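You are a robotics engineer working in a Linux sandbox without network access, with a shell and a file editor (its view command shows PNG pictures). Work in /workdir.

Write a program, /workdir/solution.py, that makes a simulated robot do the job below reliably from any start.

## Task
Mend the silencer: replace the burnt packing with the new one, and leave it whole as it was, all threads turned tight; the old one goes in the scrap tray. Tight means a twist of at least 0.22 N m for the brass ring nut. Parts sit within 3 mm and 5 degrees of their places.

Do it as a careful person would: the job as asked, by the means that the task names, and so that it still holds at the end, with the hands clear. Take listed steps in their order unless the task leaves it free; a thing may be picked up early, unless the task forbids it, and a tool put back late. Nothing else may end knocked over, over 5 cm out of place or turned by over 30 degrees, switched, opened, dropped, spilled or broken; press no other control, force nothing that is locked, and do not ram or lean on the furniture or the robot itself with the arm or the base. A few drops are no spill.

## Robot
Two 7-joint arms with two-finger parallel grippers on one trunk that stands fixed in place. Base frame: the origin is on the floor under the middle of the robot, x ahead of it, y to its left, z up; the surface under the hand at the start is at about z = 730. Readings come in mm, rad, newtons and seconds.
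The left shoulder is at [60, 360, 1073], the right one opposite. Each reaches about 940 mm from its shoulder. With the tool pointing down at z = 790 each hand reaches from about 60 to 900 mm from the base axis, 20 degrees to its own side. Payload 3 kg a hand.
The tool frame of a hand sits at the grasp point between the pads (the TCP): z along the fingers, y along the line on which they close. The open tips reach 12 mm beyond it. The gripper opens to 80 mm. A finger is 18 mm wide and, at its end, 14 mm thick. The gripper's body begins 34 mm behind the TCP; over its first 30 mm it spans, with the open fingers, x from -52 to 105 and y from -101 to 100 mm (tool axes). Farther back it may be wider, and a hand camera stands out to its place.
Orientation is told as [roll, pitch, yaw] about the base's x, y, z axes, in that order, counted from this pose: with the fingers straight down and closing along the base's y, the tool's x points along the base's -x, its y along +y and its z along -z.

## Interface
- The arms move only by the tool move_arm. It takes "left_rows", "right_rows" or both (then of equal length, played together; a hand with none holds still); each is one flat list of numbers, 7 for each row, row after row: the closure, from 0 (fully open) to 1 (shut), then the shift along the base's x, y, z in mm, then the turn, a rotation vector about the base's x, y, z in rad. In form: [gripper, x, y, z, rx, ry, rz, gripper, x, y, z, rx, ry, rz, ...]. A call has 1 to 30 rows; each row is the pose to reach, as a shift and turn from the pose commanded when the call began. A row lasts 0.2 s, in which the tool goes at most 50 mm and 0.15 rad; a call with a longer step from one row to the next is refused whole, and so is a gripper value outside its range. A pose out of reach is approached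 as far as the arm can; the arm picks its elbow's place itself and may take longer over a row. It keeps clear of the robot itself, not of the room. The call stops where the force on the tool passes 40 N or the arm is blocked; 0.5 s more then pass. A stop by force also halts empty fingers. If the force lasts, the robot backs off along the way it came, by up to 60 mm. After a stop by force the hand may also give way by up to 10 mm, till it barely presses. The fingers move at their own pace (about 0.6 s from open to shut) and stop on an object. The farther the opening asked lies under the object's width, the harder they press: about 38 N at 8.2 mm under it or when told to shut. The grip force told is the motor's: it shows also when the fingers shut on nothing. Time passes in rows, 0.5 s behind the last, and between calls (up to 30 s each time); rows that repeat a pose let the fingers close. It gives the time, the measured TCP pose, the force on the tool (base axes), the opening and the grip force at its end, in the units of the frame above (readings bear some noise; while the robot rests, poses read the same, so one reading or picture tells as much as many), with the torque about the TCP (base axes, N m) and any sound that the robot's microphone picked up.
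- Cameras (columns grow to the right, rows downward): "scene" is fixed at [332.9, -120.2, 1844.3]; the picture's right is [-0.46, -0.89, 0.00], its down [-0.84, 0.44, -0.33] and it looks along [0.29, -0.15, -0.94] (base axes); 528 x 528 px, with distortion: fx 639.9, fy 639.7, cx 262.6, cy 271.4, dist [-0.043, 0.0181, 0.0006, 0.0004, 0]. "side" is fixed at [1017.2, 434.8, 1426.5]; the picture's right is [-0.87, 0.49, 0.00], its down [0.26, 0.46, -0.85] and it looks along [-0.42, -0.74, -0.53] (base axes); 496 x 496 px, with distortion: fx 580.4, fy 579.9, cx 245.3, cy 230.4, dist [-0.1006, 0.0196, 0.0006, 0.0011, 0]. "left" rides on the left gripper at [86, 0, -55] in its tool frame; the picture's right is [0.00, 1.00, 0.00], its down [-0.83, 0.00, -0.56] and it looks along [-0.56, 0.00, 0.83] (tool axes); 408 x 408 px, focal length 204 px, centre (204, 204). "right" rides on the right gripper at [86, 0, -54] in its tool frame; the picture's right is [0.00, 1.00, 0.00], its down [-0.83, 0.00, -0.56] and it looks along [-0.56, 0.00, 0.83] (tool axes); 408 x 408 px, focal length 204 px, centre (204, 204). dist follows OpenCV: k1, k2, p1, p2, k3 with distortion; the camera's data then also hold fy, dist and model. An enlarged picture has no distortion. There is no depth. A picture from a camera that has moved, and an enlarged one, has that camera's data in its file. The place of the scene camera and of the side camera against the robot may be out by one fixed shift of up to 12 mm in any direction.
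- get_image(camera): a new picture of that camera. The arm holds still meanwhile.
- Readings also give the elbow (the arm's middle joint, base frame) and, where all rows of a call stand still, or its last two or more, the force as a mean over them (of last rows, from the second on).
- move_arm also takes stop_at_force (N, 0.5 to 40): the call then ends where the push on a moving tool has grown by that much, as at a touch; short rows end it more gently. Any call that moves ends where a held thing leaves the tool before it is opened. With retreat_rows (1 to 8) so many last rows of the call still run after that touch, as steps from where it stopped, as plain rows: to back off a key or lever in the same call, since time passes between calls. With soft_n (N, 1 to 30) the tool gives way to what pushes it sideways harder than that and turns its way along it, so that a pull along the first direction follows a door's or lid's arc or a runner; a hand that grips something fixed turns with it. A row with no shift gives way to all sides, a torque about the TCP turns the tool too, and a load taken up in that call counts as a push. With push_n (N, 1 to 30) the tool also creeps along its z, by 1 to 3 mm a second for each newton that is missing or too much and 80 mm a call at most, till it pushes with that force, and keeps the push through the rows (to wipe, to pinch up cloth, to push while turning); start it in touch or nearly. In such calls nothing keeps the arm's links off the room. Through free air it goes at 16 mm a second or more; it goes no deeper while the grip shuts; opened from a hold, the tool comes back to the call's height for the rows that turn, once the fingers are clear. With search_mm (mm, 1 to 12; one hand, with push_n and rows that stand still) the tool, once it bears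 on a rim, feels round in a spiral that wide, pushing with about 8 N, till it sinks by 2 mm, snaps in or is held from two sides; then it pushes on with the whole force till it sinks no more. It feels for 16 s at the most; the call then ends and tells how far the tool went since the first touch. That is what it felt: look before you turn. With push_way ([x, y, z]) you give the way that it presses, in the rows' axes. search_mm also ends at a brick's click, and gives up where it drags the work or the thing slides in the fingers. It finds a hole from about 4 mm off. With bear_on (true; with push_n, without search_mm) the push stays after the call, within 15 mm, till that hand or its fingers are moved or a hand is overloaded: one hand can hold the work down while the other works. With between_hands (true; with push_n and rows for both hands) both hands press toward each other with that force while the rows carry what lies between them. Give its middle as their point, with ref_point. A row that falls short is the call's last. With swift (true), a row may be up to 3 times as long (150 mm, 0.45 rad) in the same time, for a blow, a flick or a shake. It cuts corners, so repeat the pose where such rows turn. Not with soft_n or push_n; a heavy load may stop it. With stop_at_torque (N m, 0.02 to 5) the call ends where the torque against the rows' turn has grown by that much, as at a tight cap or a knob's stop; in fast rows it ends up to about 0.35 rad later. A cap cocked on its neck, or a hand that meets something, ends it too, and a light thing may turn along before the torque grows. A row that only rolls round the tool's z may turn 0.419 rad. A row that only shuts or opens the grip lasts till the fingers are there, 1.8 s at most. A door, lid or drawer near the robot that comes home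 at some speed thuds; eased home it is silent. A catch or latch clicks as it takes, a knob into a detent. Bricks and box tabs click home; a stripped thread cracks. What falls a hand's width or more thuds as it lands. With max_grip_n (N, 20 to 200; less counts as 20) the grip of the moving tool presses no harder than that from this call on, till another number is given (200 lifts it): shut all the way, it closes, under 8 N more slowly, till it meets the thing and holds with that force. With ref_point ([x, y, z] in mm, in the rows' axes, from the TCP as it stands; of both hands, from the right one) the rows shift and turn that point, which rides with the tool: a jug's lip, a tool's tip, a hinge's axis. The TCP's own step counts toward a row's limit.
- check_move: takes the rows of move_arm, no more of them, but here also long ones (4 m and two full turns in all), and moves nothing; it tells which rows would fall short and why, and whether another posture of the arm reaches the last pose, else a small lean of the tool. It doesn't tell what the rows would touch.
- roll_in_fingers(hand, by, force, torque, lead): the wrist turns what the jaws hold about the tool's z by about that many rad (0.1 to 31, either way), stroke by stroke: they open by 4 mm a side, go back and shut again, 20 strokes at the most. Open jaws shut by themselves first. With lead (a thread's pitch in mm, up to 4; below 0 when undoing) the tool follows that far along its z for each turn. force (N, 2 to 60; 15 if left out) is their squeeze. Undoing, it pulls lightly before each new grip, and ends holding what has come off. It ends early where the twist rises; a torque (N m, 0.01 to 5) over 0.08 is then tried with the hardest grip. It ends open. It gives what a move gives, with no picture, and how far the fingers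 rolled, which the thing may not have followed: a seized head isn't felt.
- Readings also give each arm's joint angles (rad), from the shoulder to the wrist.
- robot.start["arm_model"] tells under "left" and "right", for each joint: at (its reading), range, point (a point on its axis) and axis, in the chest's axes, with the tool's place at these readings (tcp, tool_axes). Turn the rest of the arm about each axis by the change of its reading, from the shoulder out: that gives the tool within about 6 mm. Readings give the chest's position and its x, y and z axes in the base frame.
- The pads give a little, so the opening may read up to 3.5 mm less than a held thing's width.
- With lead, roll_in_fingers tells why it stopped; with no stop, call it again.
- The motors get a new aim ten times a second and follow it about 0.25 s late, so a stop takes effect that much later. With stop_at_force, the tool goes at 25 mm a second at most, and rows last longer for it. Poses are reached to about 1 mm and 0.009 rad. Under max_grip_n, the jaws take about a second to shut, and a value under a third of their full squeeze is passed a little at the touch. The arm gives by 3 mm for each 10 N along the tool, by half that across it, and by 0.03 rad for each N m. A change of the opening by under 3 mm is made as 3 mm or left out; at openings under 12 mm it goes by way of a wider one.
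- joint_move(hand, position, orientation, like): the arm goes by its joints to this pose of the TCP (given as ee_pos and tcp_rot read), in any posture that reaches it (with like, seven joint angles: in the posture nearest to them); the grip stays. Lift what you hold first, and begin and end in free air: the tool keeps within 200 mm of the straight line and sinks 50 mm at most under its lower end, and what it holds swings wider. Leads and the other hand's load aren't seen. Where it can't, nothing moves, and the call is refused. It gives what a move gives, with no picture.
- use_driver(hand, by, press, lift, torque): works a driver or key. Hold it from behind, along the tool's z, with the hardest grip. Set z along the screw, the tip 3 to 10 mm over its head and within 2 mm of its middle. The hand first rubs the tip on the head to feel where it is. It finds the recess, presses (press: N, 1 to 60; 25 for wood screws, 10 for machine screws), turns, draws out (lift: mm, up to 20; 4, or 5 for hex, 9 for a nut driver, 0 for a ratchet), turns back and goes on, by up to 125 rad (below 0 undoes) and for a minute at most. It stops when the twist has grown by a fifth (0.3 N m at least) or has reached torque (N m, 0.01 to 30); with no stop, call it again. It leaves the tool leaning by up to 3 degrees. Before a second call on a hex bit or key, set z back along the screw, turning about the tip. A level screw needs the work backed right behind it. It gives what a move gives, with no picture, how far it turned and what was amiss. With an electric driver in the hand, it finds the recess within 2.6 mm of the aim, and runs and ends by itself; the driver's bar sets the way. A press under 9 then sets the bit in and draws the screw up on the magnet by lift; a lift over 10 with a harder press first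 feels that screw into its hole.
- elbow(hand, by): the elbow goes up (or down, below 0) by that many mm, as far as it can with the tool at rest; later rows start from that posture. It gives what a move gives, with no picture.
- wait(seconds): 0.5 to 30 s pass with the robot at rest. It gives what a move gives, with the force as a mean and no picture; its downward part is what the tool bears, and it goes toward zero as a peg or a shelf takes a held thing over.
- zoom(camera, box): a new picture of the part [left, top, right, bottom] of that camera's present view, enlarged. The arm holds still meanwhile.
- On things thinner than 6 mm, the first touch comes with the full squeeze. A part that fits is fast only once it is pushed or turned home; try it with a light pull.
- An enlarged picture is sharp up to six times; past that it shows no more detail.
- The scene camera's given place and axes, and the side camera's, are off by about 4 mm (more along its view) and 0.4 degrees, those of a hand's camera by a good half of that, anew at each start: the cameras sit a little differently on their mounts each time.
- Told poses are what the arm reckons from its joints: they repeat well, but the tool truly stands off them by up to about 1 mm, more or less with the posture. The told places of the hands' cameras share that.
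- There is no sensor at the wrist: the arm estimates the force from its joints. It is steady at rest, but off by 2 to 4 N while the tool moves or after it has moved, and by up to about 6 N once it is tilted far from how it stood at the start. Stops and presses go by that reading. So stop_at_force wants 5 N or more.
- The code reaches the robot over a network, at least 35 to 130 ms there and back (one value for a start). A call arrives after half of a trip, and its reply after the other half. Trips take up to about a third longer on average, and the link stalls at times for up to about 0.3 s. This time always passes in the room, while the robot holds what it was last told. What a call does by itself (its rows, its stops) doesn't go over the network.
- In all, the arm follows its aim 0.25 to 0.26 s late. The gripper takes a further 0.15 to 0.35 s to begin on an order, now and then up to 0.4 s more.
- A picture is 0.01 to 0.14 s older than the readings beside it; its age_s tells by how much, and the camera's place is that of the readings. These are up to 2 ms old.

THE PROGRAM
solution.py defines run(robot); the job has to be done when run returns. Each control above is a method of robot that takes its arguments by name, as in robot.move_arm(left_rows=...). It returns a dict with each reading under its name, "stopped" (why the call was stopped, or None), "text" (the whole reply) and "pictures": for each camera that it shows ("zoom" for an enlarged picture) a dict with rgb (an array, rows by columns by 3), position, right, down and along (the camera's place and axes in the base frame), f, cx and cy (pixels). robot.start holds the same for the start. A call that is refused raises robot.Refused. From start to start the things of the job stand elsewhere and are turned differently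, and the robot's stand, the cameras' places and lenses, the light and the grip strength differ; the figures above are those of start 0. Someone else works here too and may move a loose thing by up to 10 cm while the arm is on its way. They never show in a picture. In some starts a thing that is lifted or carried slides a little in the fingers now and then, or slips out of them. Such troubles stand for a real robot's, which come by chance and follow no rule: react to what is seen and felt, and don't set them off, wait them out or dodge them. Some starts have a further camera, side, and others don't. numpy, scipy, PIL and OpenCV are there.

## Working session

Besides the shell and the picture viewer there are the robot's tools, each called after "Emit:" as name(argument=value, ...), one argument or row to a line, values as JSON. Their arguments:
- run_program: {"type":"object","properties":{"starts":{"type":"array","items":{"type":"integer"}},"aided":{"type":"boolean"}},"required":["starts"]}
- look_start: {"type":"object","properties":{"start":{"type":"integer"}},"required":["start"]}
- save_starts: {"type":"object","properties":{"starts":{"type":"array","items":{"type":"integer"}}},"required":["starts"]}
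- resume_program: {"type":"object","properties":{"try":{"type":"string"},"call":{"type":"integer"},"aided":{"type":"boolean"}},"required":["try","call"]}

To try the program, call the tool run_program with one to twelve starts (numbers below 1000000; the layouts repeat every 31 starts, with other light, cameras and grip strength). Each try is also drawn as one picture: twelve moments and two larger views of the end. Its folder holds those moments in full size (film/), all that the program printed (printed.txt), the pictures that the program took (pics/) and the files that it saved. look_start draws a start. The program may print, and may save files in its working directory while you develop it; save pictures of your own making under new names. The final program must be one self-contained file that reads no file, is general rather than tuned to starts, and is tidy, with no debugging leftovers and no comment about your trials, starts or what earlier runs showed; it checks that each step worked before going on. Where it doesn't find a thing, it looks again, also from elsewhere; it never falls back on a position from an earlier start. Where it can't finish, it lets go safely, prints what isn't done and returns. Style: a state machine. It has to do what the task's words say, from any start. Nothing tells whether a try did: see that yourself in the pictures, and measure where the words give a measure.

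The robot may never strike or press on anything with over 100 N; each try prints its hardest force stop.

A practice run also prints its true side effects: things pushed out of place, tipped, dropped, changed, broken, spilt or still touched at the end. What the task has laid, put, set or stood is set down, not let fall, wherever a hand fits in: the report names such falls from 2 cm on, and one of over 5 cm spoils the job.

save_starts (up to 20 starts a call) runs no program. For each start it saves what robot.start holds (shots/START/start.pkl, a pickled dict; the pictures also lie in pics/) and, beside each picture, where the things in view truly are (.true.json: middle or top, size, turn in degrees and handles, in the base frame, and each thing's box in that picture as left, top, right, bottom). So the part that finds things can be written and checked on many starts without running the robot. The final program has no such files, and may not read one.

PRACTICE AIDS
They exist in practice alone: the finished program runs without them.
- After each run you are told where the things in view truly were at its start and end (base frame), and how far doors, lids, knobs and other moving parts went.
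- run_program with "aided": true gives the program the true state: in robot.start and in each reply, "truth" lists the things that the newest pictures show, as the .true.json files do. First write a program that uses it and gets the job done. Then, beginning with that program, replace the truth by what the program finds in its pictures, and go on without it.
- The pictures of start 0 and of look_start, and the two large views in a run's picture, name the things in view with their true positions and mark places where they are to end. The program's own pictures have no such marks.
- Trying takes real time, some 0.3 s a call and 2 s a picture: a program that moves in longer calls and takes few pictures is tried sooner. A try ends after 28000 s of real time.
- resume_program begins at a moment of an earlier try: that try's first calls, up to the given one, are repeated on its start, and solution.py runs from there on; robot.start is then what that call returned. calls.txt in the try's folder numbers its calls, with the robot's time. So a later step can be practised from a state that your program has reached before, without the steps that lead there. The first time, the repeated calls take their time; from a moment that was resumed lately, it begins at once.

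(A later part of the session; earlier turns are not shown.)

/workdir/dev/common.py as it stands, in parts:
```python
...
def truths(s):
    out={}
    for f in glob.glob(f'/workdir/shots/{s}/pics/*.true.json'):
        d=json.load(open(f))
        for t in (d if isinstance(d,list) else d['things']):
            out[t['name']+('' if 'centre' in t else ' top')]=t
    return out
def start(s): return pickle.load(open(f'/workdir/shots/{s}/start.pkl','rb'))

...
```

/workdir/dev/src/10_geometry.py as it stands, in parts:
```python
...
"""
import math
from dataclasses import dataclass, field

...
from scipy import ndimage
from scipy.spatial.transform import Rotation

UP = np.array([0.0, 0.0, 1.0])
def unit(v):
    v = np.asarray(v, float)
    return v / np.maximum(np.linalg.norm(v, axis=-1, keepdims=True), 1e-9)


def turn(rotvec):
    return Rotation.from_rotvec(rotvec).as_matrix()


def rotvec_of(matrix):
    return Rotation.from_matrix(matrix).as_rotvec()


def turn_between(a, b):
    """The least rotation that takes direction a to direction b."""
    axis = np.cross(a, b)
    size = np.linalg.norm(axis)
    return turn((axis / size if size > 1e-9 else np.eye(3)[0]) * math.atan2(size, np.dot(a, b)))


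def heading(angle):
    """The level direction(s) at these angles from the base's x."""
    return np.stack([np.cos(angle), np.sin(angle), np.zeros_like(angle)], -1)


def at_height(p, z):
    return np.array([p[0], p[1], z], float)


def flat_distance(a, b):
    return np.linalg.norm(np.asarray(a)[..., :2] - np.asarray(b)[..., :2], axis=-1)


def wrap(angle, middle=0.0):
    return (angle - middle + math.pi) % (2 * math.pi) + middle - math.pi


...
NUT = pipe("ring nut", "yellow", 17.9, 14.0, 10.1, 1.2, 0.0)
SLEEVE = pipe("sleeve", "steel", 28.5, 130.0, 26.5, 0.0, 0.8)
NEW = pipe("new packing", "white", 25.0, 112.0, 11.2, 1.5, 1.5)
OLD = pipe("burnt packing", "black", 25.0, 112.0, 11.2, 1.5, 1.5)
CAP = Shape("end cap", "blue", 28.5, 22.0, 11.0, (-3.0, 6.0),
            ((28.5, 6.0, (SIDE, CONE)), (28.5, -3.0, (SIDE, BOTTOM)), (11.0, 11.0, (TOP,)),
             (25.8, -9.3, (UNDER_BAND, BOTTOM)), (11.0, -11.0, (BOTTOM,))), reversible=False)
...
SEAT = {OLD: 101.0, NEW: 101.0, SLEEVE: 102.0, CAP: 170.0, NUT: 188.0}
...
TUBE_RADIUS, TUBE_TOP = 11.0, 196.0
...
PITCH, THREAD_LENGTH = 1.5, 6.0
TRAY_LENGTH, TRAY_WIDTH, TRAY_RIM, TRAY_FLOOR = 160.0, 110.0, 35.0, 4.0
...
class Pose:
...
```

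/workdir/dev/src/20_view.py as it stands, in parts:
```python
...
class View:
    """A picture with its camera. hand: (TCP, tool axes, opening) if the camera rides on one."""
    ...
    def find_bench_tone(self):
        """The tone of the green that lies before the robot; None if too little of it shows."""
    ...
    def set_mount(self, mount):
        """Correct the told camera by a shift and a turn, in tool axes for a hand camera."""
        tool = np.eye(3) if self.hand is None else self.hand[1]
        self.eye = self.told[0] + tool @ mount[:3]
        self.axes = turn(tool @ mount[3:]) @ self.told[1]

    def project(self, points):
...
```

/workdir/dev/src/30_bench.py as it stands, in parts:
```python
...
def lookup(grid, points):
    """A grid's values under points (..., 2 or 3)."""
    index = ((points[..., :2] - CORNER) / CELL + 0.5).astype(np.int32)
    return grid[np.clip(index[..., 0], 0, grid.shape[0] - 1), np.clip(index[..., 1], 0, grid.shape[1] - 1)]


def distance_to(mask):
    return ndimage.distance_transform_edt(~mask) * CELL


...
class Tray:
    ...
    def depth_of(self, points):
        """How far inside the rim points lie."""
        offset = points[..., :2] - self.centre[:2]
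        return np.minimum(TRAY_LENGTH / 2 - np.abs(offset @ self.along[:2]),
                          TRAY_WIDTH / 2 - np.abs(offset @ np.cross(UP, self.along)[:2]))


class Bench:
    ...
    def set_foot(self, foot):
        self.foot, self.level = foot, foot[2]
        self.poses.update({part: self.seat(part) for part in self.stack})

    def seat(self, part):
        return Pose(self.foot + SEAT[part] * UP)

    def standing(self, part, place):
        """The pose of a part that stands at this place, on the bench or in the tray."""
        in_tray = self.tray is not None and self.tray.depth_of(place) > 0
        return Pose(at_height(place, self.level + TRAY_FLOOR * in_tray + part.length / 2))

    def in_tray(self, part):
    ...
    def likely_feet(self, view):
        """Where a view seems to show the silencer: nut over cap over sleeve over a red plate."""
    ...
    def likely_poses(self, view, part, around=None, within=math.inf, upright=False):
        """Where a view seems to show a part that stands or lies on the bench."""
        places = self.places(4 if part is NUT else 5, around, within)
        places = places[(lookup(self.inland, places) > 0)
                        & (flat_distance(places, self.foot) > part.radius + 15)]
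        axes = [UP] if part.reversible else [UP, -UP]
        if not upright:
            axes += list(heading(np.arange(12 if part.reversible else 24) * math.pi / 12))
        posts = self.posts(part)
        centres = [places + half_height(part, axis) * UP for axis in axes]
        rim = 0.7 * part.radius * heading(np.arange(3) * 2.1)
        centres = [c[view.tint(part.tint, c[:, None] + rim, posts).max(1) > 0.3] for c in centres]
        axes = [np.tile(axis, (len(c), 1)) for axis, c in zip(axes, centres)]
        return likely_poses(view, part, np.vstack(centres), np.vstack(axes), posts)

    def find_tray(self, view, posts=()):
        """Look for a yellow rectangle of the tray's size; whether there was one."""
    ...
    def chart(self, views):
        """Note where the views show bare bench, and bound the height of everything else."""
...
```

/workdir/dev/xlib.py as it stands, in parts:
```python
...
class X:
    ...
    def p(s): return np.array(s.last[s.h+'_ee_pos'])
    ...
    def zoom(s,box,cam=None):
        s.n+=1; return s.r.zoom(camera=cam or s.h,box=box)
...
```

View /workdir/dev/t.png

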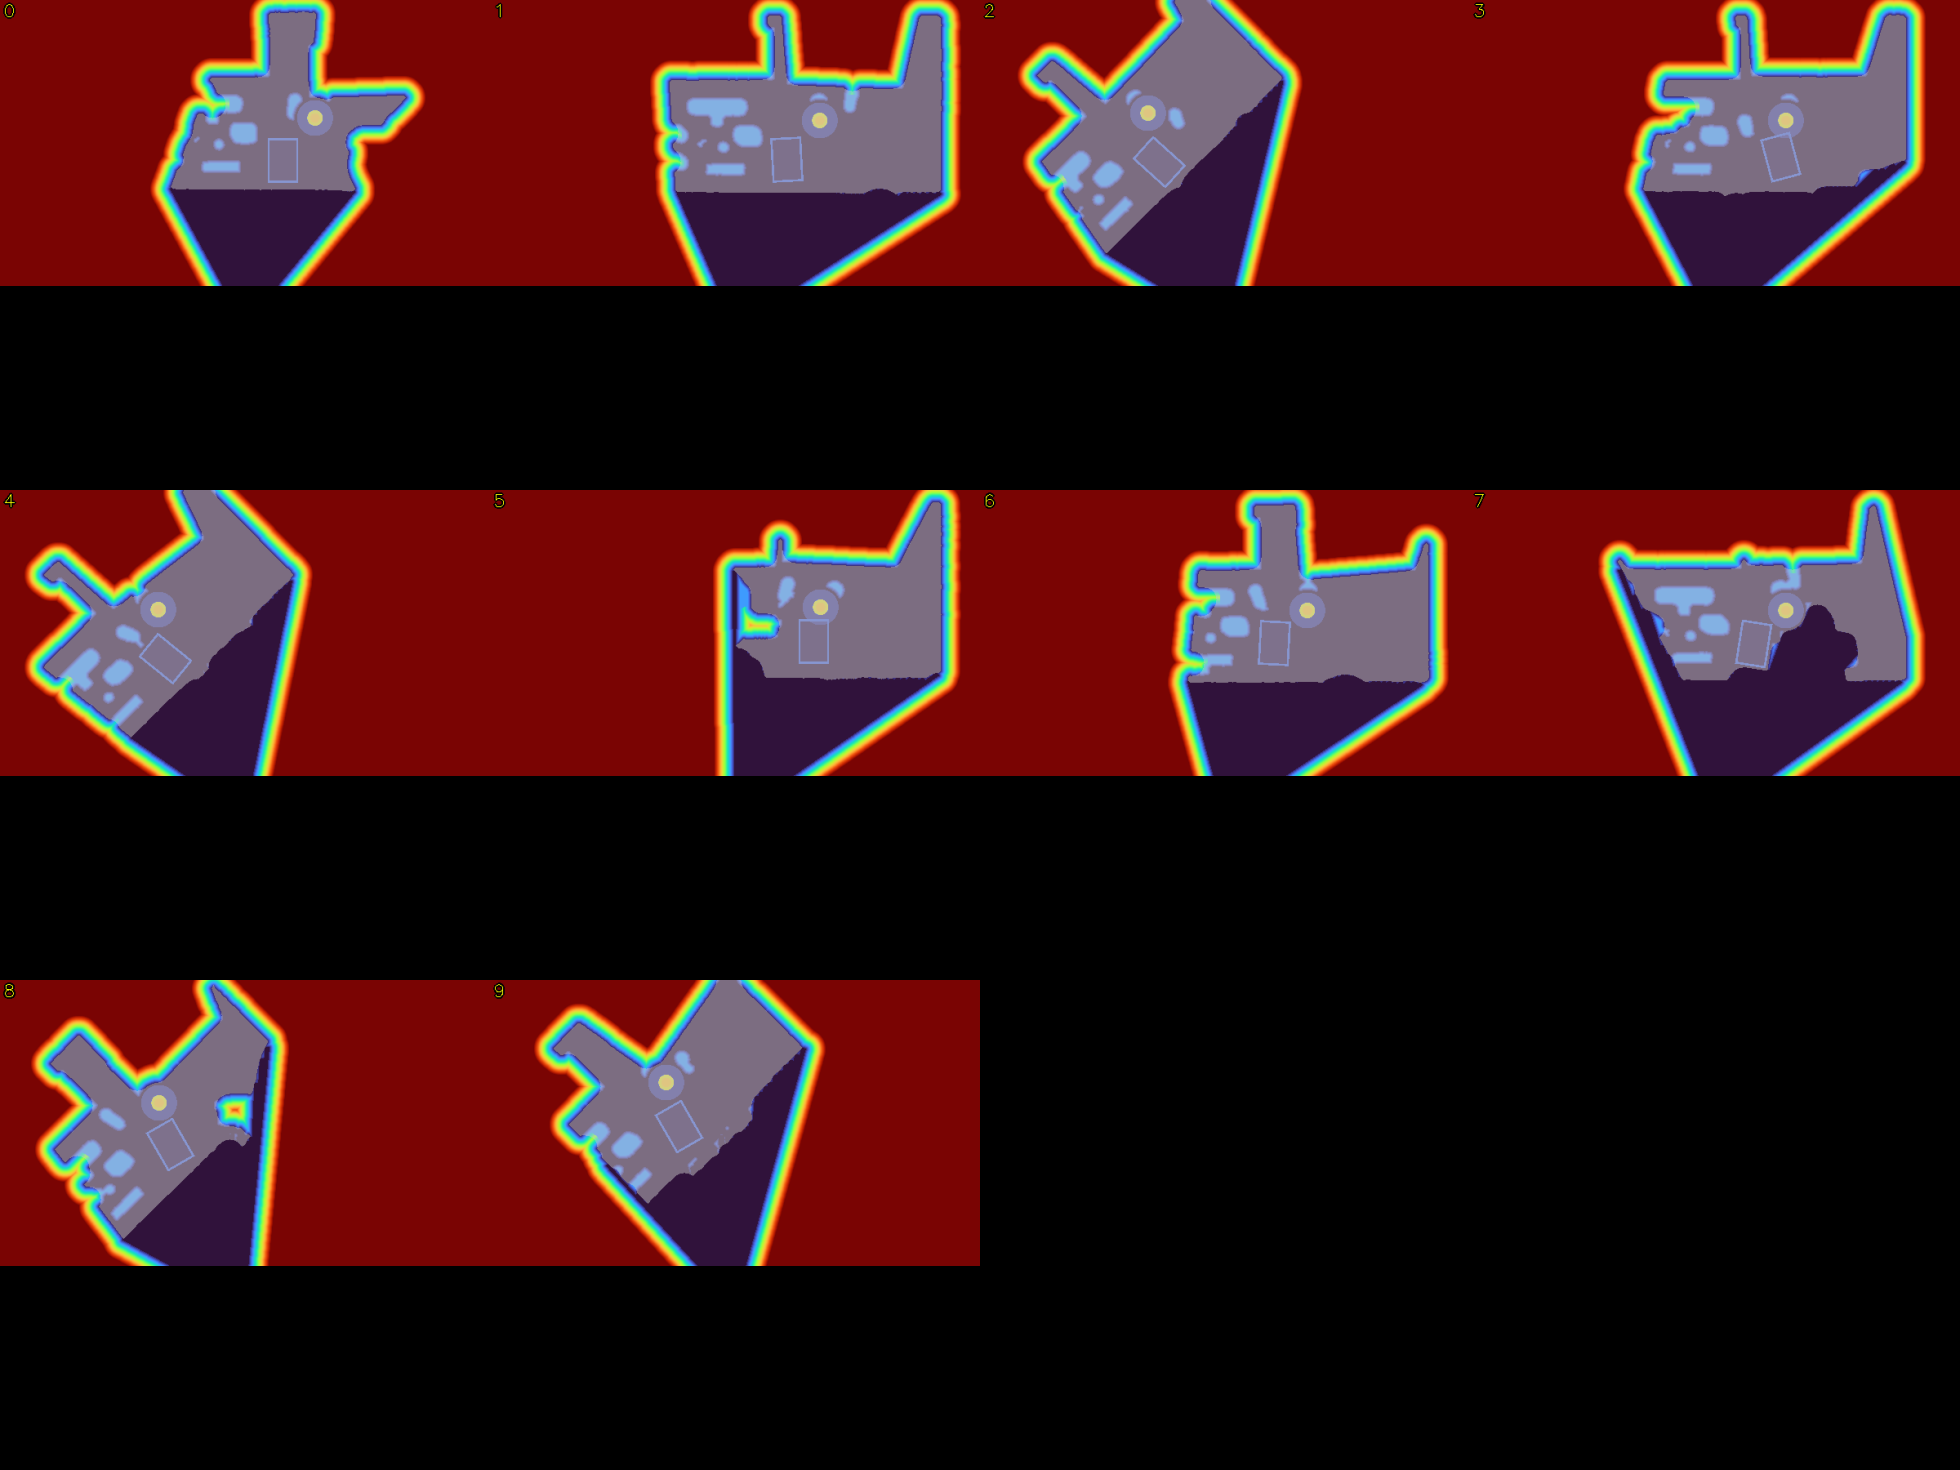

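```bash
cd /workdir/dev; cat > src/40_arm.py <<'E'


# ---------------------------------------------------------------------------------------------
# The arm and its cameras
# ---------------------------------------------------------------------------------------------

FINGERS_DOWN = np.diag([-1.0, 1.0, -1.0])
FULL_OPENING, FINGER_TIP = 80.0, 12.0
UPPER_ARM, FOREARM, FOREARM_KINK, WRIST_BACK, WRIST_ASIDE = 326.6, 392.8, 0.21, 207.0, 88.0
BRISK, STEADY, SLOW = 40.0, 20.0, 5.0  # mm a row


class Setback(Exception):
    """A step didn't work; the job goes on from what is known."""


def tool_at(bearing, tilt=0.0):
    """Fingers down, the camera on the robot's side, then tilted to point along the bearing."""
    return turn(bearing * UP) @ turn([0, -tilt, 0]) @ FINGERS_DOWN


class Arm:
    def __init__(self, robot, side):
        self.robot, self.side = robot, side
        model = robot.start["arm_model"][side]
        self.shoulder = np.add(robot.start["chest position"], model["point"][1])
        self.roll_sign = np.sign(np.dot(model["axis"][6], np.array(model["tool_axes"])[:, 2]))
        self.roll_range = np.array(model["range"][6])
        self.read(robot.start)
        self.closure = 1 - min(self.opening / FULL_OPENING, 1.0)
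        self.camera = Camera(robot, side, self)

    def read(self, reply):
        self.tcp = np.array(reply[f"{self.side}_ee_pos"], float)
        self.tool = Rotation.from_euler("xyz", reply[f"{self.side}_tcp_rot"]).as_matrix() @ FINGERS_DOWN
        self.opening = reply[f"{self.side}_width"]
        self.roll = reply[f"{self.side}_joint angles"][6]
        self.stopped = reply["stopped"]

    def bearing(self, point):
        return math.atan2(point[1] - self.shoulder[1], point[0] - self.shoulder[0])

    def posture(self, tcps, tools):
        """For tool poses, with the elbow up: the distance from shoulder to wrist, the wrist's
        bend (below 0 is backward), how far the tool points out of the arm's plane, and joint 7."""
        fingers = tools[..., 2]
        back = tcps - WRIST_BACK * fingers - self.shoulder
        wrist = back
        for _ in range(3):
            span = np.linalg.norm(wrist, axis=-1)
            out = unit(wrist * (1, 1, 0))
            normal = np.cross(UP, out)
            cos = (FOREARM ** 2 + span ** 2 - UPPER_ARM ** 2) / (2 * FOREARM * span)
            pitch = np.arcsin(wrist[..., 2] / span) - np.arccos(np.clip(cos, -1, 1)) - FOREARM_KINK
            forearm = np.cos(pitch)[..., None] * out + np.sin(pitch)[..., None] * UP
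            along = np.sum(forearm * fingers, -1)
            aside = unit(forearm - along[..., None] * fingers + 0.6 * np.cross(fingers, normal))
            wrist = back - WRIST_ASIDE * aside
        bend = np.arctan2(np.sum(np.cross(forearm, fingers) * normal, -1), along)
        roll = np.arctan2(np.sum(aside * tools[..., 1], -1), -np.sum(aside * tools[..., 0], -1))
        return (np.linalg.norm(wrist, axis=-1), bend, np.abs(np.sum(fingers * normal, -1)),
                wrap(self.roll_sign * roll, self.roll_range.mean()))

    def strain(self, tcps, tools):
        """How awkward tool poses are for the arm; infinite where they look out of reach."""
        span, bend, aside, roll = self.posture(tcps, tools)
        spare = np.minimum(roll - self.roll_range[0], self.roll_range[1] - roll)
        strain = (0.5 * np.maximum(span - 650, 0) + 0.3 * np.maximum(380 - span, 0) + 10 * aside
                  + 40 * np.maximum(-bend - aside, 0) + 3 * np.abs(roll) + 20 * np.maximum(0.7 - spare, 0))
        return np.where((span < 708) & (span > 250) & (spare > 0.2), strain, np.inf)

    def sweep(self, tcp, tool, count):
        """Poses from here to there, turning the way that joint 7 allows. Where both poses have
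        the same side up, so have all between them."""
        shares = np.linspace(0, 1, count)[:, None]
        tcps = self.tcp + shares * (tcp - self.tcp)
        spine = self.tool[2] if self.tool[2] @ tool[2] > 0.9 else UP
        tip = rotvec_of(turn_between(self.tool @ spine, tool @ spine))
        twist = rotvec_of((turn(tip) @ self.tool).T @ tool) @ spine
        ways = [turn(shares * tip) @ self.tool @ turn(shares * angle * spine)
                for angle in (twist, twist - math.copysign(2 * math.pi, twist))]
        rolls = self.posture(tcps, ways[0])[3]
        ends = np.unwrap(np.append(self.roll, rolls))[-1]
        return tcps, ways[int(abs(ends - rolls[-1]) > 1)]

    def rows(self, poses):
        return [float(value) for tcp, tool in poses
                for value in (self.closure, *(tcp - self.tcp), *rotvec_of(tool @ self.tool.T))]

    def reaches(self, tcp, tool, rise):
        """Whether the arm can go to rise mm above a pose, and down to it."""
        poses = list(zip(*self.sweep(tcp + rise * UP, tool, 12)))[1:] + [(tcp, tool)]
        try:
            return "fall short" not in self.robot.check_move(**{f"{self.side}_rows": self.rows(poses)})["text"]
        except self.robot.Refused:
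            return False

    def follow(self, stops, step, **options):
        """Go through poses (TCP, tool axes); whether it got through without being stopped."""
        corners = [(self.tcp, self.tool)] + list(stops)
        tcps = np.array([tcp for tcp, _ in corners])
        tools = Rotation.from_matrix([tool for _, tool in corners])
        turns = (tools[1:] * tools[:-1].inv()).magnitude()
        lengths = np.maximum(np.linalg.norm(np.diff(tcps, axis=0), axis=1) / step,
                             turns / min(0.13, 0.005 * step))
        times = np.append(0, np.cumsum(lengths + 1e-6))
        ticks = np.linspace(0, times[-1], math.ceil(times[-1]) + 1)[1:]
        poses = list(zip(np.column_stack([np.interp(ticks, times, column) for column in tcps.T]),
                         Slerp(times, tools)(ticks).as_matrix()))
        most = 30 if turns.sum() < 2.6 else 20
        for first in range(0, len(poses), most):
            rows = self.rows(poses[first:first + most])
            self.read(self.robot.move_arm(**{f"{self.side}_rows": rows}, **options))
            if self.stopped:
                return False
        return True

    def move(self, stops, step=BRISK):
        """Go through poses in free air."""
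        if not self.follow(stops, step):
            raise Setback(f"the arm was stopped: {self.stopped}")

    def settle(self, tcp, tool):
        """Go to a pose close by, exactly."""
        for _ in range(3):
            if np.linalg.norm(tcp - self.tcp) < 0.35 and np.linalg.norm(rotvec_of(tool @ self.tool.T)) < 0.004:
                return
            self.move([(tcp, tool)], STEADY / 2)
        if np.linalg.norm(tcp - self.tcp) > 2.5:
            raise Setback("the arm doesn't get where it should")

    def lower(self, z, force=7.0):
        """Go straight down to this height; whether something stopped the tool on the way."""
        return not self.follow([(at_height(self.tcp, z), self.tool)], SLOW, stop_at_force=force)

    def set_jaws(self, opening):
        self.closure = 1 - min(opening / FULL_OPENING, 1.0)
        self.follow([(self.tcp, self.tool)], SLOW, max_grip_n=GRIP_FORCE)

    def holds(self, part):
        return self.closure > 0.99 and abs(self.opening - 2 * part.radius) < 5

    def twist(self, by, force, **options):
        """Roll the ring nut in the fingers, following its thread."""
        self.read(self.robot.roll_in_fingers(hand=self.side, by=by, force=force,
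                                             lead=math.copysign(PITCH, by), **options))
        return self.stopped or ""

    def wait(self, seconds):
        self.read(self.robot.wait(seconds=seconds))


class Camera:
    def __init__(self, robot, name, arm=None):
        self.robot, self.name, self.arm = robot, name, arm
        self.mount = np.zeros(6)
        self.bench_tone = None
        self.first = self.view_of(robot.start["pictures"][name])

    def view_of(self, picture):
        hand = self.arm and (self.arm.tcp, self.arm.tool, self.arm.opening)
        return View(picture, hand, self.mount, USUAL_BENCH_TONE if self.bench_tone is None else self.bench_tone)

    def look(self):
        view = self.view_of(self.robot.get_image(camera=self.name)["pictures"][self.name])
        if self.bench_tone is None:
            self.bench_tone = view.find_bench_tone()
            if self.bench_tone is not None:
                view.bench_tone = self.bench_tone
        return view

    def look_at(self, shape, pose, slack):
        """An enlarged view of a shape, with slack mm of room around it."""
        ring = (shape.radius + slack) * heading(np.arange(12) * math.pi / 6)
        reach = (shape.length / 2 + slack) * UP
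        points = np.vstack([ring + reach, ring - reach]) @ turn_between(UP, pose.axis).T + pose.centre
        if self.arm:
            tcp, tool, _ = self.first.hand
            points = (points - self.arm.tcp) @ self.arm.tool @ tool.T + tcp
        size = self.first.size
        pixels = np.clip(self.first.project(points), 0, size)
        half = np.clip(np.ptp(pixels, axis=0).max(), size.min() / 4, size.min()) / 2
        middle = np.clip((pixels.min(0) + pixels.max(0)) / 2, half, size - half)
        box = [int(round(v)) for v in (*(middle - half), *(middle + half))]
        return self.view_of(self.robot.zoom(camera=self.name, box=box)["pictures"]["zoom"])
E
cat > src/50_grips.py <<'E'


# ---------------------------------------------------------------------------------------------
# Choosing grips and ways
# ---------------------------------------------------------------------------------------------

GRIP_FORCE = 40.0
MOST_DROP = 14.0  # how far a part may slide down the tube by itself after it is let go


def slab(corners, ys, spacing=4.0):
    """Points of the tool frame: a line through corners (x, z), repeated at each y."""
    corners = np.array(corners, float)
    line = np.vstack([np.linspace(a, b, math.ceil(np.linalg.norm(b - a) / spacing) + 1)
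                      for a, b in zip(corners, corners[1:])])
    return np.array([(x, y, z) for x, z in line for y in ys])


HAND = np.vstack([
    slab([(-32, -100), (-32, -62), (-22, -34), (22, -34), (32, -62), (32, -100)], np.linspace(-104, 104, 15)),
    slab([(-52, -85), (-52, -40), (-24, -40)], (-20, 0, 20)),
    slab([(30, -92), (66, -72), (88, -45), (106, -62), (106, -88)], (-16, 0, 16)),
    slab([(-65, -270), (-65, -100), (65, -100), (65, -270)], np.linspace(-90, 90, 7), 25)])


def opening_for(part):
    return min(FULL_OPENING, 2 * part.radius + 22)


def hand_points(opening, shut_to=None):
    """Points on the hand, with the fingers anywhere between two openings."""
    inner = (opening if shut_to is None else shut_to + 3) / 2
    ys = np.linspace(inner, opening / 2 + 15, 3)
    return np.vstack([HAND, slab([(-9.5, -34), (-9.5, 12), (9.5, 12), (9.5, -34)], np.append(ys, -ys), 6),
                      slab([(-12, -34), (-12, -12), (12, -12), (12, -34)],
                           (opening / 2 + 30, -opening / 2 - 30), 8)])


def part_points(part, pose):
    disc = np.vstack([r * heading(np.arange(16) * math.pi / 8) for r in (part.radius, part.radius / 2, 0)])
    points = np.vstack([disc + h * UP for h in np.linspace(-0.5, 0.5, 5) * part.length])
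    return points @ turn_between(UP, pose.axis).T + pose.centre


def lift_needed(heights, tcps, tools, points):
    """How far each tool pose has to rise for its points to be above the heights."""
    lifts = np.zeros(len(tcps))
    for i in range(0, len(tcps), 400):
        placed = points @ tools[i:i + 400].transpose(0, 2, 1) + tcps[i:i + 400, None]
        lifts[i:i + 400] = np.max(lookup(heights, placed) - placed[..., 2], 1)
    return lifts


def route(arm, heights, tcp, tool, points, clearance):
    """A way to a pose that keeps the points above the heights and climbs no higher than it must."""
    tcps, tools = arm.sweep(tcp, tool, 41)
    z = tcps[:, 2] + lift_needed(heights, tcps, tools, points) + clearance
    z[[0, -1]] = np.maximum(z[[0, -1]], tcps[[0, -1], 2])
    stride = flat_distance(tcps[0], tcps[1]) + 100 * np.linalg.norm(rotvec_of(tools[1] @ tools[0].T))
    index = np.arange(len(z))
    z = np.max(z - 3 * stride * np.maximum(np.abs(index[:, None] - index) - 1, 0), 1)
    z = np.minimum(np.maximum.accumulate(z), np.maximum.accumulate(z[::-1])[::-1])
    return [(at_height(p, height), axes) for p, height, axes in zip(tcps, z, tools)] + [(tcp, tool)]


@dataclass
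class Grips:
    """Poses of the tool in a part's own frame, and how much less than ideal each is."""
    tcps: np.ndarray
    tools: np.ndarray
    costs: np.ndarray


def grips_on(part):
    """Grips across a part's wall, from either end, at many slants and depths."""
    slants = (0, 0.2, 0.35, 0.5, 0.7, 0.95, 1.2, math.pi / 2)
    depths = (*range(-7, 11), 12, 14, 16, 18, 22, 30, 45)
    grips = []
    for end, slant in itertools.product((1, -1), sorted({*slants, *np.negative(slants)})):
        tool = tool_at(0, slant + math.pi * (end < 0))
        hand = HAND @ tool.T
        hand = hand[np.hypot(hand[:, 0], hand[:, 1]) < part.radius + 2.5]
        pad = min(FINGER_TIP / max(math.cos(slant), 0.01), 9 / max(abs(math.sin(slant)), 0.01))
        low, high = sorted(end * np.array(part.wall))
        for depth in depths:
            height = part.length / 2 - depth
            touching = min(high, height + pad) - max(low, height - pad)
            if touching >= 4 and np.all(end * hand[:, 2] > depth + 2):
                room_to_slide = high - (height - pad)
                cost = 2 * max(20 - room_to_slide, 0) + 0.1 * abs(depth - 12) + 12 * abs(slant)
                grips.append((end * height * UP, tool, cost))
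    return Grips(*map(np.array, zip(*grips)))


def grip_as_held(held):
    """The one grip that goes with a part's pose in the tool frame."""
    tool = turn_between(held.axis, UP)
    return Grips(np.array([-tool @ held.centre]), tool[None], np.zeros(1))


class Postures:
    """For each grip, the ways in which the hand can stand on a part that has one of some poses.

    places: (pose, cost) pairs. With drop, the hand may stop that far above a pose on the tube.
    """

    def __init__(self, arm, bench, part, grips, places, drop=0.0):
        self.arm, self.grips, self.poses, self.rises = arm, grips, [], []
        points = hand_points(opening_for(part), 2 * part.radius)
        columns, maps = [], {}
        for pose, cost in places:
            on_tube = bench.on_tube(pose)
            if on_tube not in maps:
                maps[on_tube] = [bench.heights(margin, part, 2.0 if on_tube else None) for margin in (5, 15)]
            first = arm.bearing(pose.centre) if pose.lean < 0.3 else math.atan2(*pose.axis[1::-1])
            spins = turn_between(UP, pose.axis) @ turn(np.outer(first + np.arange(24) * math.pi / 12, UP))
            tools = spins @ grips.tools[:, None]
            tcps = pose.centre + np.einsum("sij,gj->gsi", spins, grips.tcps)
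            rise = 50.0
            if on_tube:
                rise = max(rise, bench.level + TUBE_TOP + 20 + part.length / 2 - pose.centre[2])
            costs = cost + np.maximum(arm.strain(tcps, tools), arm.strain(tcps + rise * UP, tools))
            costs[(tools[..., 2, 2] > 0.1) | (np.abs(tools[..., 2, 1]) > 0.33)] = np.inf
            open_ = np.isfinite(costs)
            tight, roomy = (lift_needed(heights, tcps[open_], tools[open_], points) + 0.9
                            for heights in maps[on_tube])
            tight = np.maximum(tight, 0)
            costs[open_] += np.where(tight > drop * on_tube, np.inf, tight + 25 * (roomy > tight + 0.5))
            costs += 40 * np.abs(tools[..., 2, 1])
            tcps[open_] += tight[:, None] * UP
            columns.append((tcps, tools, costs))
            self.poses += [pose] * len(spins)
            self.rises += [rise] * len(spins)
        self.tcps, self.tools, self.costs = (np.concatenate(arrays, 1) for arrays in zip(*columns))

    def best(self, grip):
        """(TCP, tool axes, the part's pose) of the best posture for a grip, or None if the robot
        says that it can't reach that one; it is then struck off."""
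        column = self.costs[grip].argmin()
        tcp, tool = self.tcps[grip, column], self.tools[grip, column]
        if self.arm.reaches(tcp, tool, self.rises[column]):
            return tcp, tool, self.poses[column]
        self.costs[np.all(self.grips.tools == self.grips.tools[grip], (1, 2)), column] = np.inf
        return None


def choose(grips, *postures):
    """The best postures, one of each set, that share a grip; None if there are none."""
    for _ in range(25):
        costs = grips.costs + sum(p.costs.min(1) for p in postures)
        if np.isinf(costs.min()):
            break
        chosen = [p.best(costs.argmin()) for p in postures]
        if all(chosen):
            return chosen
    return None
E
python3 - <<'E'
s=open('/workdir/dev/src/10_geometry.py').read()
s=s.replace("import math\n","import itertools\nimport math\n").replace("import Rotation\n","import Rotation, Slerp\n")
open('/workdir/dev/src/10_geometry.py','w').write(s)
s=open('/workdir/dev/src/30_bench.py').read()
s=s.replace('''    def standing(self, part, place):
        """The pose of a part that stands at this place, on the bench or in the tray."""
        in_tray = self.tray is not None and self.tray.depth_of(place) > 0
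        return Pose(at_height(place, self.level + TRAY_FLOOR * in_tray + part.length / 2))
''','''    def on_tube(self, pose):
        return bool(flat_distance(pose.centre, self.foot) < 15)

    def seated(self, part):
        """Whether a part of the stack is where it belongs; the nut may be anywhere on its thread."""
        pose = self.poses[part]
        above = pose.centre[2] - self.level - SEAT[part]
        return (above < 2.2 + THREAD_LENGTH * (part is NUT) and pose.lean < 0.07
                and (part.reversible or pose.axis[2] > 0))

    def note(self, part, pose):
        """Enter where a part is; None if that isn't known."""
        self.poses.pop(part, None)
        if part in self.stack:
            self.stack.remove(part)
        if pose is not None:
            self.poses[part] = pose
            if self.on_tube(pose):
                self.stack.append(part)
                self.stack.sort(key=lambda p: self.poses[p].centre[2] + self.poses[p].lean * 0 + p.length / 2)
''')
s=s.replace(" + self.poses[p].lean * 0 + p.length / 2"," + p.length / 2")
s+='''
    def parking_places(self, part, shoulder):
        """(place, cost) of the best few bare places for a part: near the silencer and in easy
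        reach, but away from the bench's edges and from whatever the hand could knock."""
        heights = self.heights(0, part) - self.level
        places = self.places(12, self.foot, 400)
        room, from_tall = (lookup(distance_to(heights > top), places) for top in (1, 70))
        inland, reach = lookup(self.inland, places), flat_distance(places, shoulder)
        costs = (0.1 * flat_distance(places, self.foot) + 0.3 * np.maximum(130 - inland, 0)
                 + 0.5 * np.maximum(125 - from_tall, 0) + 0.6 * np.maximum(part.radius + 55 - room, 0)
                 + 0.3 * np.maximum(reach - 740, 0) + 0.3 * np.maximum(480 - reach, 0))
        costs[(inland < 55) | (room < part.radius + 12)] = np.inf
        found = []
        while len(found) < 4 and np.isfinite(costs.min()):
            found.append((places[costs.argmin()], costs.min()))
            costs[flat_distance(places, found[-1][0]) < 45] = np.inf
        return found

    def tray_places(self, part):
        """(place, cost) of the free places on the tray's floor."""
        room = distance_to(self.heights(0, part) > self.level + TRAY_FLOOR + 1)
        places = [(self.tray.centre + shift * self.tray.along + TRAY_FLOOR * UP, abs(shift))
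                  for shift in (0, -28, 28)]
        return [(place, cost) for place, cost in places if lookup(room, place) > part.radius + 5]
'''
s=s.replace('''        axes = [np.tile(axis, (len(c), 1)) for axis, c in zip(axes, centres)]
        return likely_poses(view, part, np.vstack(centres), np.vstack(axes), posts)''','''        threaded = self.foot + np.outer(np.arange(SEAT[part], TUBE_TOP + part.length / 2, 2), UP)
        centres, axes = centres + [threaded, threaded], axes + [UP, UP if part.reversible else -UP]
        axes = [np.tile(axis, (len(c), 1)) for axis, c in zip(axes, centres)]
        return likely_poses(view, part, np.vstack(centres), np.vstack(axes), posts)''')
open('/workdir/dev/src/30_bench.py','w').write(s)
E
cat > t7.py <<'E'
from common import *
class Fake:
    class Refused(Exception): pass
    def __init__(s,d): s.start=d
    def check_move(s,**k): return {'text':''}
def desc(arm,tcp,tool,pose):
    z=tool[:,2]; sp=arm.posture(tcp,tool)
    tilt=math.acos(-z[2])*(1 if tool[2,0]<=0 else -1)
    return 'z%.0f t%.2f sp%.0f b%.1f a%.1f r%.1f'%(tcp[2],tilt,*sp)
if __name__=='__main__':
  for s in (map(int,sys.argv[1:]) if sys.argv[1:] else range(31)):
    d=start(s); T=truths(s); v=View(d['pictures']['scene']); v.bench_tone=v.find_bench_tone()
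    b=Bench(); c=at_height(T['brass ring nut']['centre'],730); v.set_mount(np.append(c-b.likely_feet(v)[0],[0,0,0])); b.set_foot(c)
    b.find_tray(v); b.note(NEW,Pose(np.array(T['new packing']['centre'])))
    vs=[v]
    for k in('side','left','right'):
        w=View(d['pictures'][k]); t=w.find_bench_tone()
        if t is not None: w.bench_tone=t; vs.append(w)
    b.chart(vs)
    arm=Arm(Fake(d),'left' if c[1]>0 else 'right'); t0=time.time()
    out=[]
    for part,goal in((NUT,'b'),(CAP,'b'),(SLEEVE,'b'),(OLD,'y'),(NEW,'t'),(SLEEVE,'t'),(CAP,'t'),(NUT,'t')):
        G=grips_on(part)
        if goal=='t': goals=[(Pose(b.seat(part).centre+6*(part is NUT)*UP),0)]
        else: goals=[(Pose(p+part.length/2*UP),k) for p,k in (b.parking_places(part,arm.shoulder) if goal=='b' else b.tray_places(part))]
        r=choose(G,Postures(arm,b,part,G,[(b.poses[part],0)]),Postures(arm,b,part,G,goals,MOST_DROP)) if goals else None
        if r is None: out.append(part.name+' NONE'); b.note(part,goals[0][0] if goals else None); continue
        b.note(part,r[1][2]); out.append(part.name[:8].ljust(9)+desc(arm,*r[0])+' -> '+desc(arm,*r[1])+' '+str((r[1][2].centre-c)[:2].round()))
    print(s,round(time.time()-t0,1),*(out if sys.argv[1:] else [o for o in out if 'NONE' in o or o.startswith('new')]),sep='\n   ' if sys.argv[1:] else ' ')
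E
python3 t7.py 0 9 16; python3 t7.py
```

```text
0
   18.7
   ring nut z924 t0.00 sp623 b1.0 a0.0 r0.0 -> z743 t0.00 sp563 b0.5 a0.0 r0.0 [ -64. -139.]
   end cap  z910 t0.00 sp622 b1.0 a0.0 r0.0 -> z751 t0.00 sp491 b0.4 a0.0 r0.0 [-136.  -67.]
   sleeve   z893 t0.00 sp621 b0.9 a0.0 r0.0 -> z856 t0.00 sp486 b0.6 a0.0 r0.0 [-136. -211.]
   burnt pa z875 t-0.95 sp520 b-0.4 a0.4 r-1.7 -> z834 t-0.95 sp627 b1.6 a0.6 r-0.6 [-157.  120.]
   new pack z834 t0.00 sp652 b0.9 a0.0 r-0.5 -> z893 t0.00 sp621 b0.9 a0.0 r0.0 [0. 0.]
   sleeve   z852 t0.00 sp486 b0.6 a0.0 r0.0 -> z893 t0.00 sp621 b0.9 a0.0 r0.0 [0. 0.]
   end cap  z743 t0.00 sp493 b0.4 a0.0 r0.0 -> z910 t0.00 sp622 b1.0 a0.0 r0.0 [0. 0.]
   ring nut z743 t0.00 sp563 b0.5 a0.0 r0.0 -> z930 t0.00 sp623 b1.0 a0.0 r0.0 [0. 0.]
9
   15.9
   ring nut z926 t0.20 sp645 b0.8 a0.0 r0.0 -> z745 t0.20 sp622 b0.5 a0.0 r0.0 [ -80. -153.]
   end cap  z911 t0.20 sp645 b0.8 a0.0 r0.0 -> z752 t0.20 sp566 b0.4 a0.1 r0.6 [-92. 123.]
   sleeve   z895 t0.35 sp618 b0.5 a0.0 r0.0 -> z858 t0.35 sp462 b0.1 a0.0 r0.0 [-152.   75.]
   burnt pa z875 t-0.95 sp580 b-0.2 a0.4 r-1.9 -> z834 t-0.95 sp619 b1.4 a0.7 r-0.7 [-161.  -44.]
   new pack z830 t-0.95 sp700 b0.5 a0.8 r-1.5 -> z875 t-0.95 sp580 b-0.2 a0.4 r-1.9 [0. 0.]
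   sleeve   z853 t0.35 sp463 b0.1 a0.0 r0.0 -> z894 t0.35 sp618 b0.5 a0.0 r0.0 [0. 0.]
   end cap  z745 t0.20 sp568 b0.3 a0.1 r0.6 -> z911 t0.20 sp645 b0.8 a0.0 r0.0 [0. 0.]
   ring nut z746 t0.35 sp645 b0.7 a0.3 r1.6 -> z933 t0.35 sp618 b0.6 a0.0 r0.0 [0. 0.]
16
   19.0
   ring nut z924 t0.00 sp623 b1.0 a0.0 r0.0 -> z743 t0.00 sp563 b0.5 a0.0 r0.0 [ -64. -139.]
   end cap  z910 t0.00 sp621 b1.0 a0.0 r0.0 -> z751 t0.00 sp491 b0.4 a0.0 r0.0 [-136.  -67.]
   sleeve   z893 t0.00 sp620 b0.9 a0.0 r0.0 -> z856 t0.00 sp587 b0.8 a0.0 r0.0 [ -40. -247.]
   burnt pa z875 t-0.95 sp520 b-0.4 a0.4 r-1.7 -> z834 t-0.95 sp620 b1.4 a0.7 r-0.7 [-112.  102.]
   new pack z836 t0.50 sp682 b0.4 a0.0 r0.0 -> z894 t0.50 sp533 b0.1 a0.0 r0.0 [0. 0.]
   sleeve   z852 t0.00 sp587 b0.8 a0.0 r0.0 -> z893 t0.00 sp620 b0.9 a0.0 r0.0 [0. 0.]
   end cap  z743 t0.00 sp493 b0.4 a0.0 r0.0 -> z910 t0.00 sp621 b1.0 a0.0 r0.0 [0. 0.]
   ring nut z743 t0.00 sp563 b0.5 a0.0 r0.0 -> z930 t0.00 sp623 b1.0 a0.0 r0.0 [0. 0.]
0 18.9 new pack z834 t0.00 sp652 b0.9 a0.0 r-0.5 -> z893 t0.00 sp621 b0.9 a0.0 r0.0 [0. 0.]
1 18.0 new pack z834 t0.00 sp669 b1.0 a0.0 r0.0 -> z893 t0.00 sp615 b0.9 a0.0 r0.0 [0. 0.]
2 16.6 new pack z835 t0.20 sp600 b0.6 a0.1 r0.6 -> z894 t0.20 sp604 b0.7 a0.0 r0.0 [0. 0.]
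3 19.4 new pack z834 t0.00 sp619 b0.8 a0.0 r0.0 -> z893 t0.00 sp620 b0.9 a0.0 r0.0 [0. 0.]
4 19.0 new pack z834 t0.00 sp514 b0.6 a0.0 r0.0 -> z893 t0.00 sp607 b0.9 a0.0 r0.0 [0. 0.]Traceback (most recent call last):
  File "/workdir/dev/t7.py", line 28, in <module>
    b.note(part,r[1][2]); out.append(part.name[:8].ljust(9)+desc(arm,*r[0])+' -> '+desc(arm,*r[1])+' '+str((r[1][2].centre-c)[:2].round()))
                                                                                   ~~~~^^^^^^^^^^^
  File "/workdir/dev/t7.py", line 8, in desc
    tilt=math.acos(-z[2])*(1 if tool[2,0]<=0 else -1)
         ~~~~~~~~~^^^^^^^
ValueError: math domain error
```

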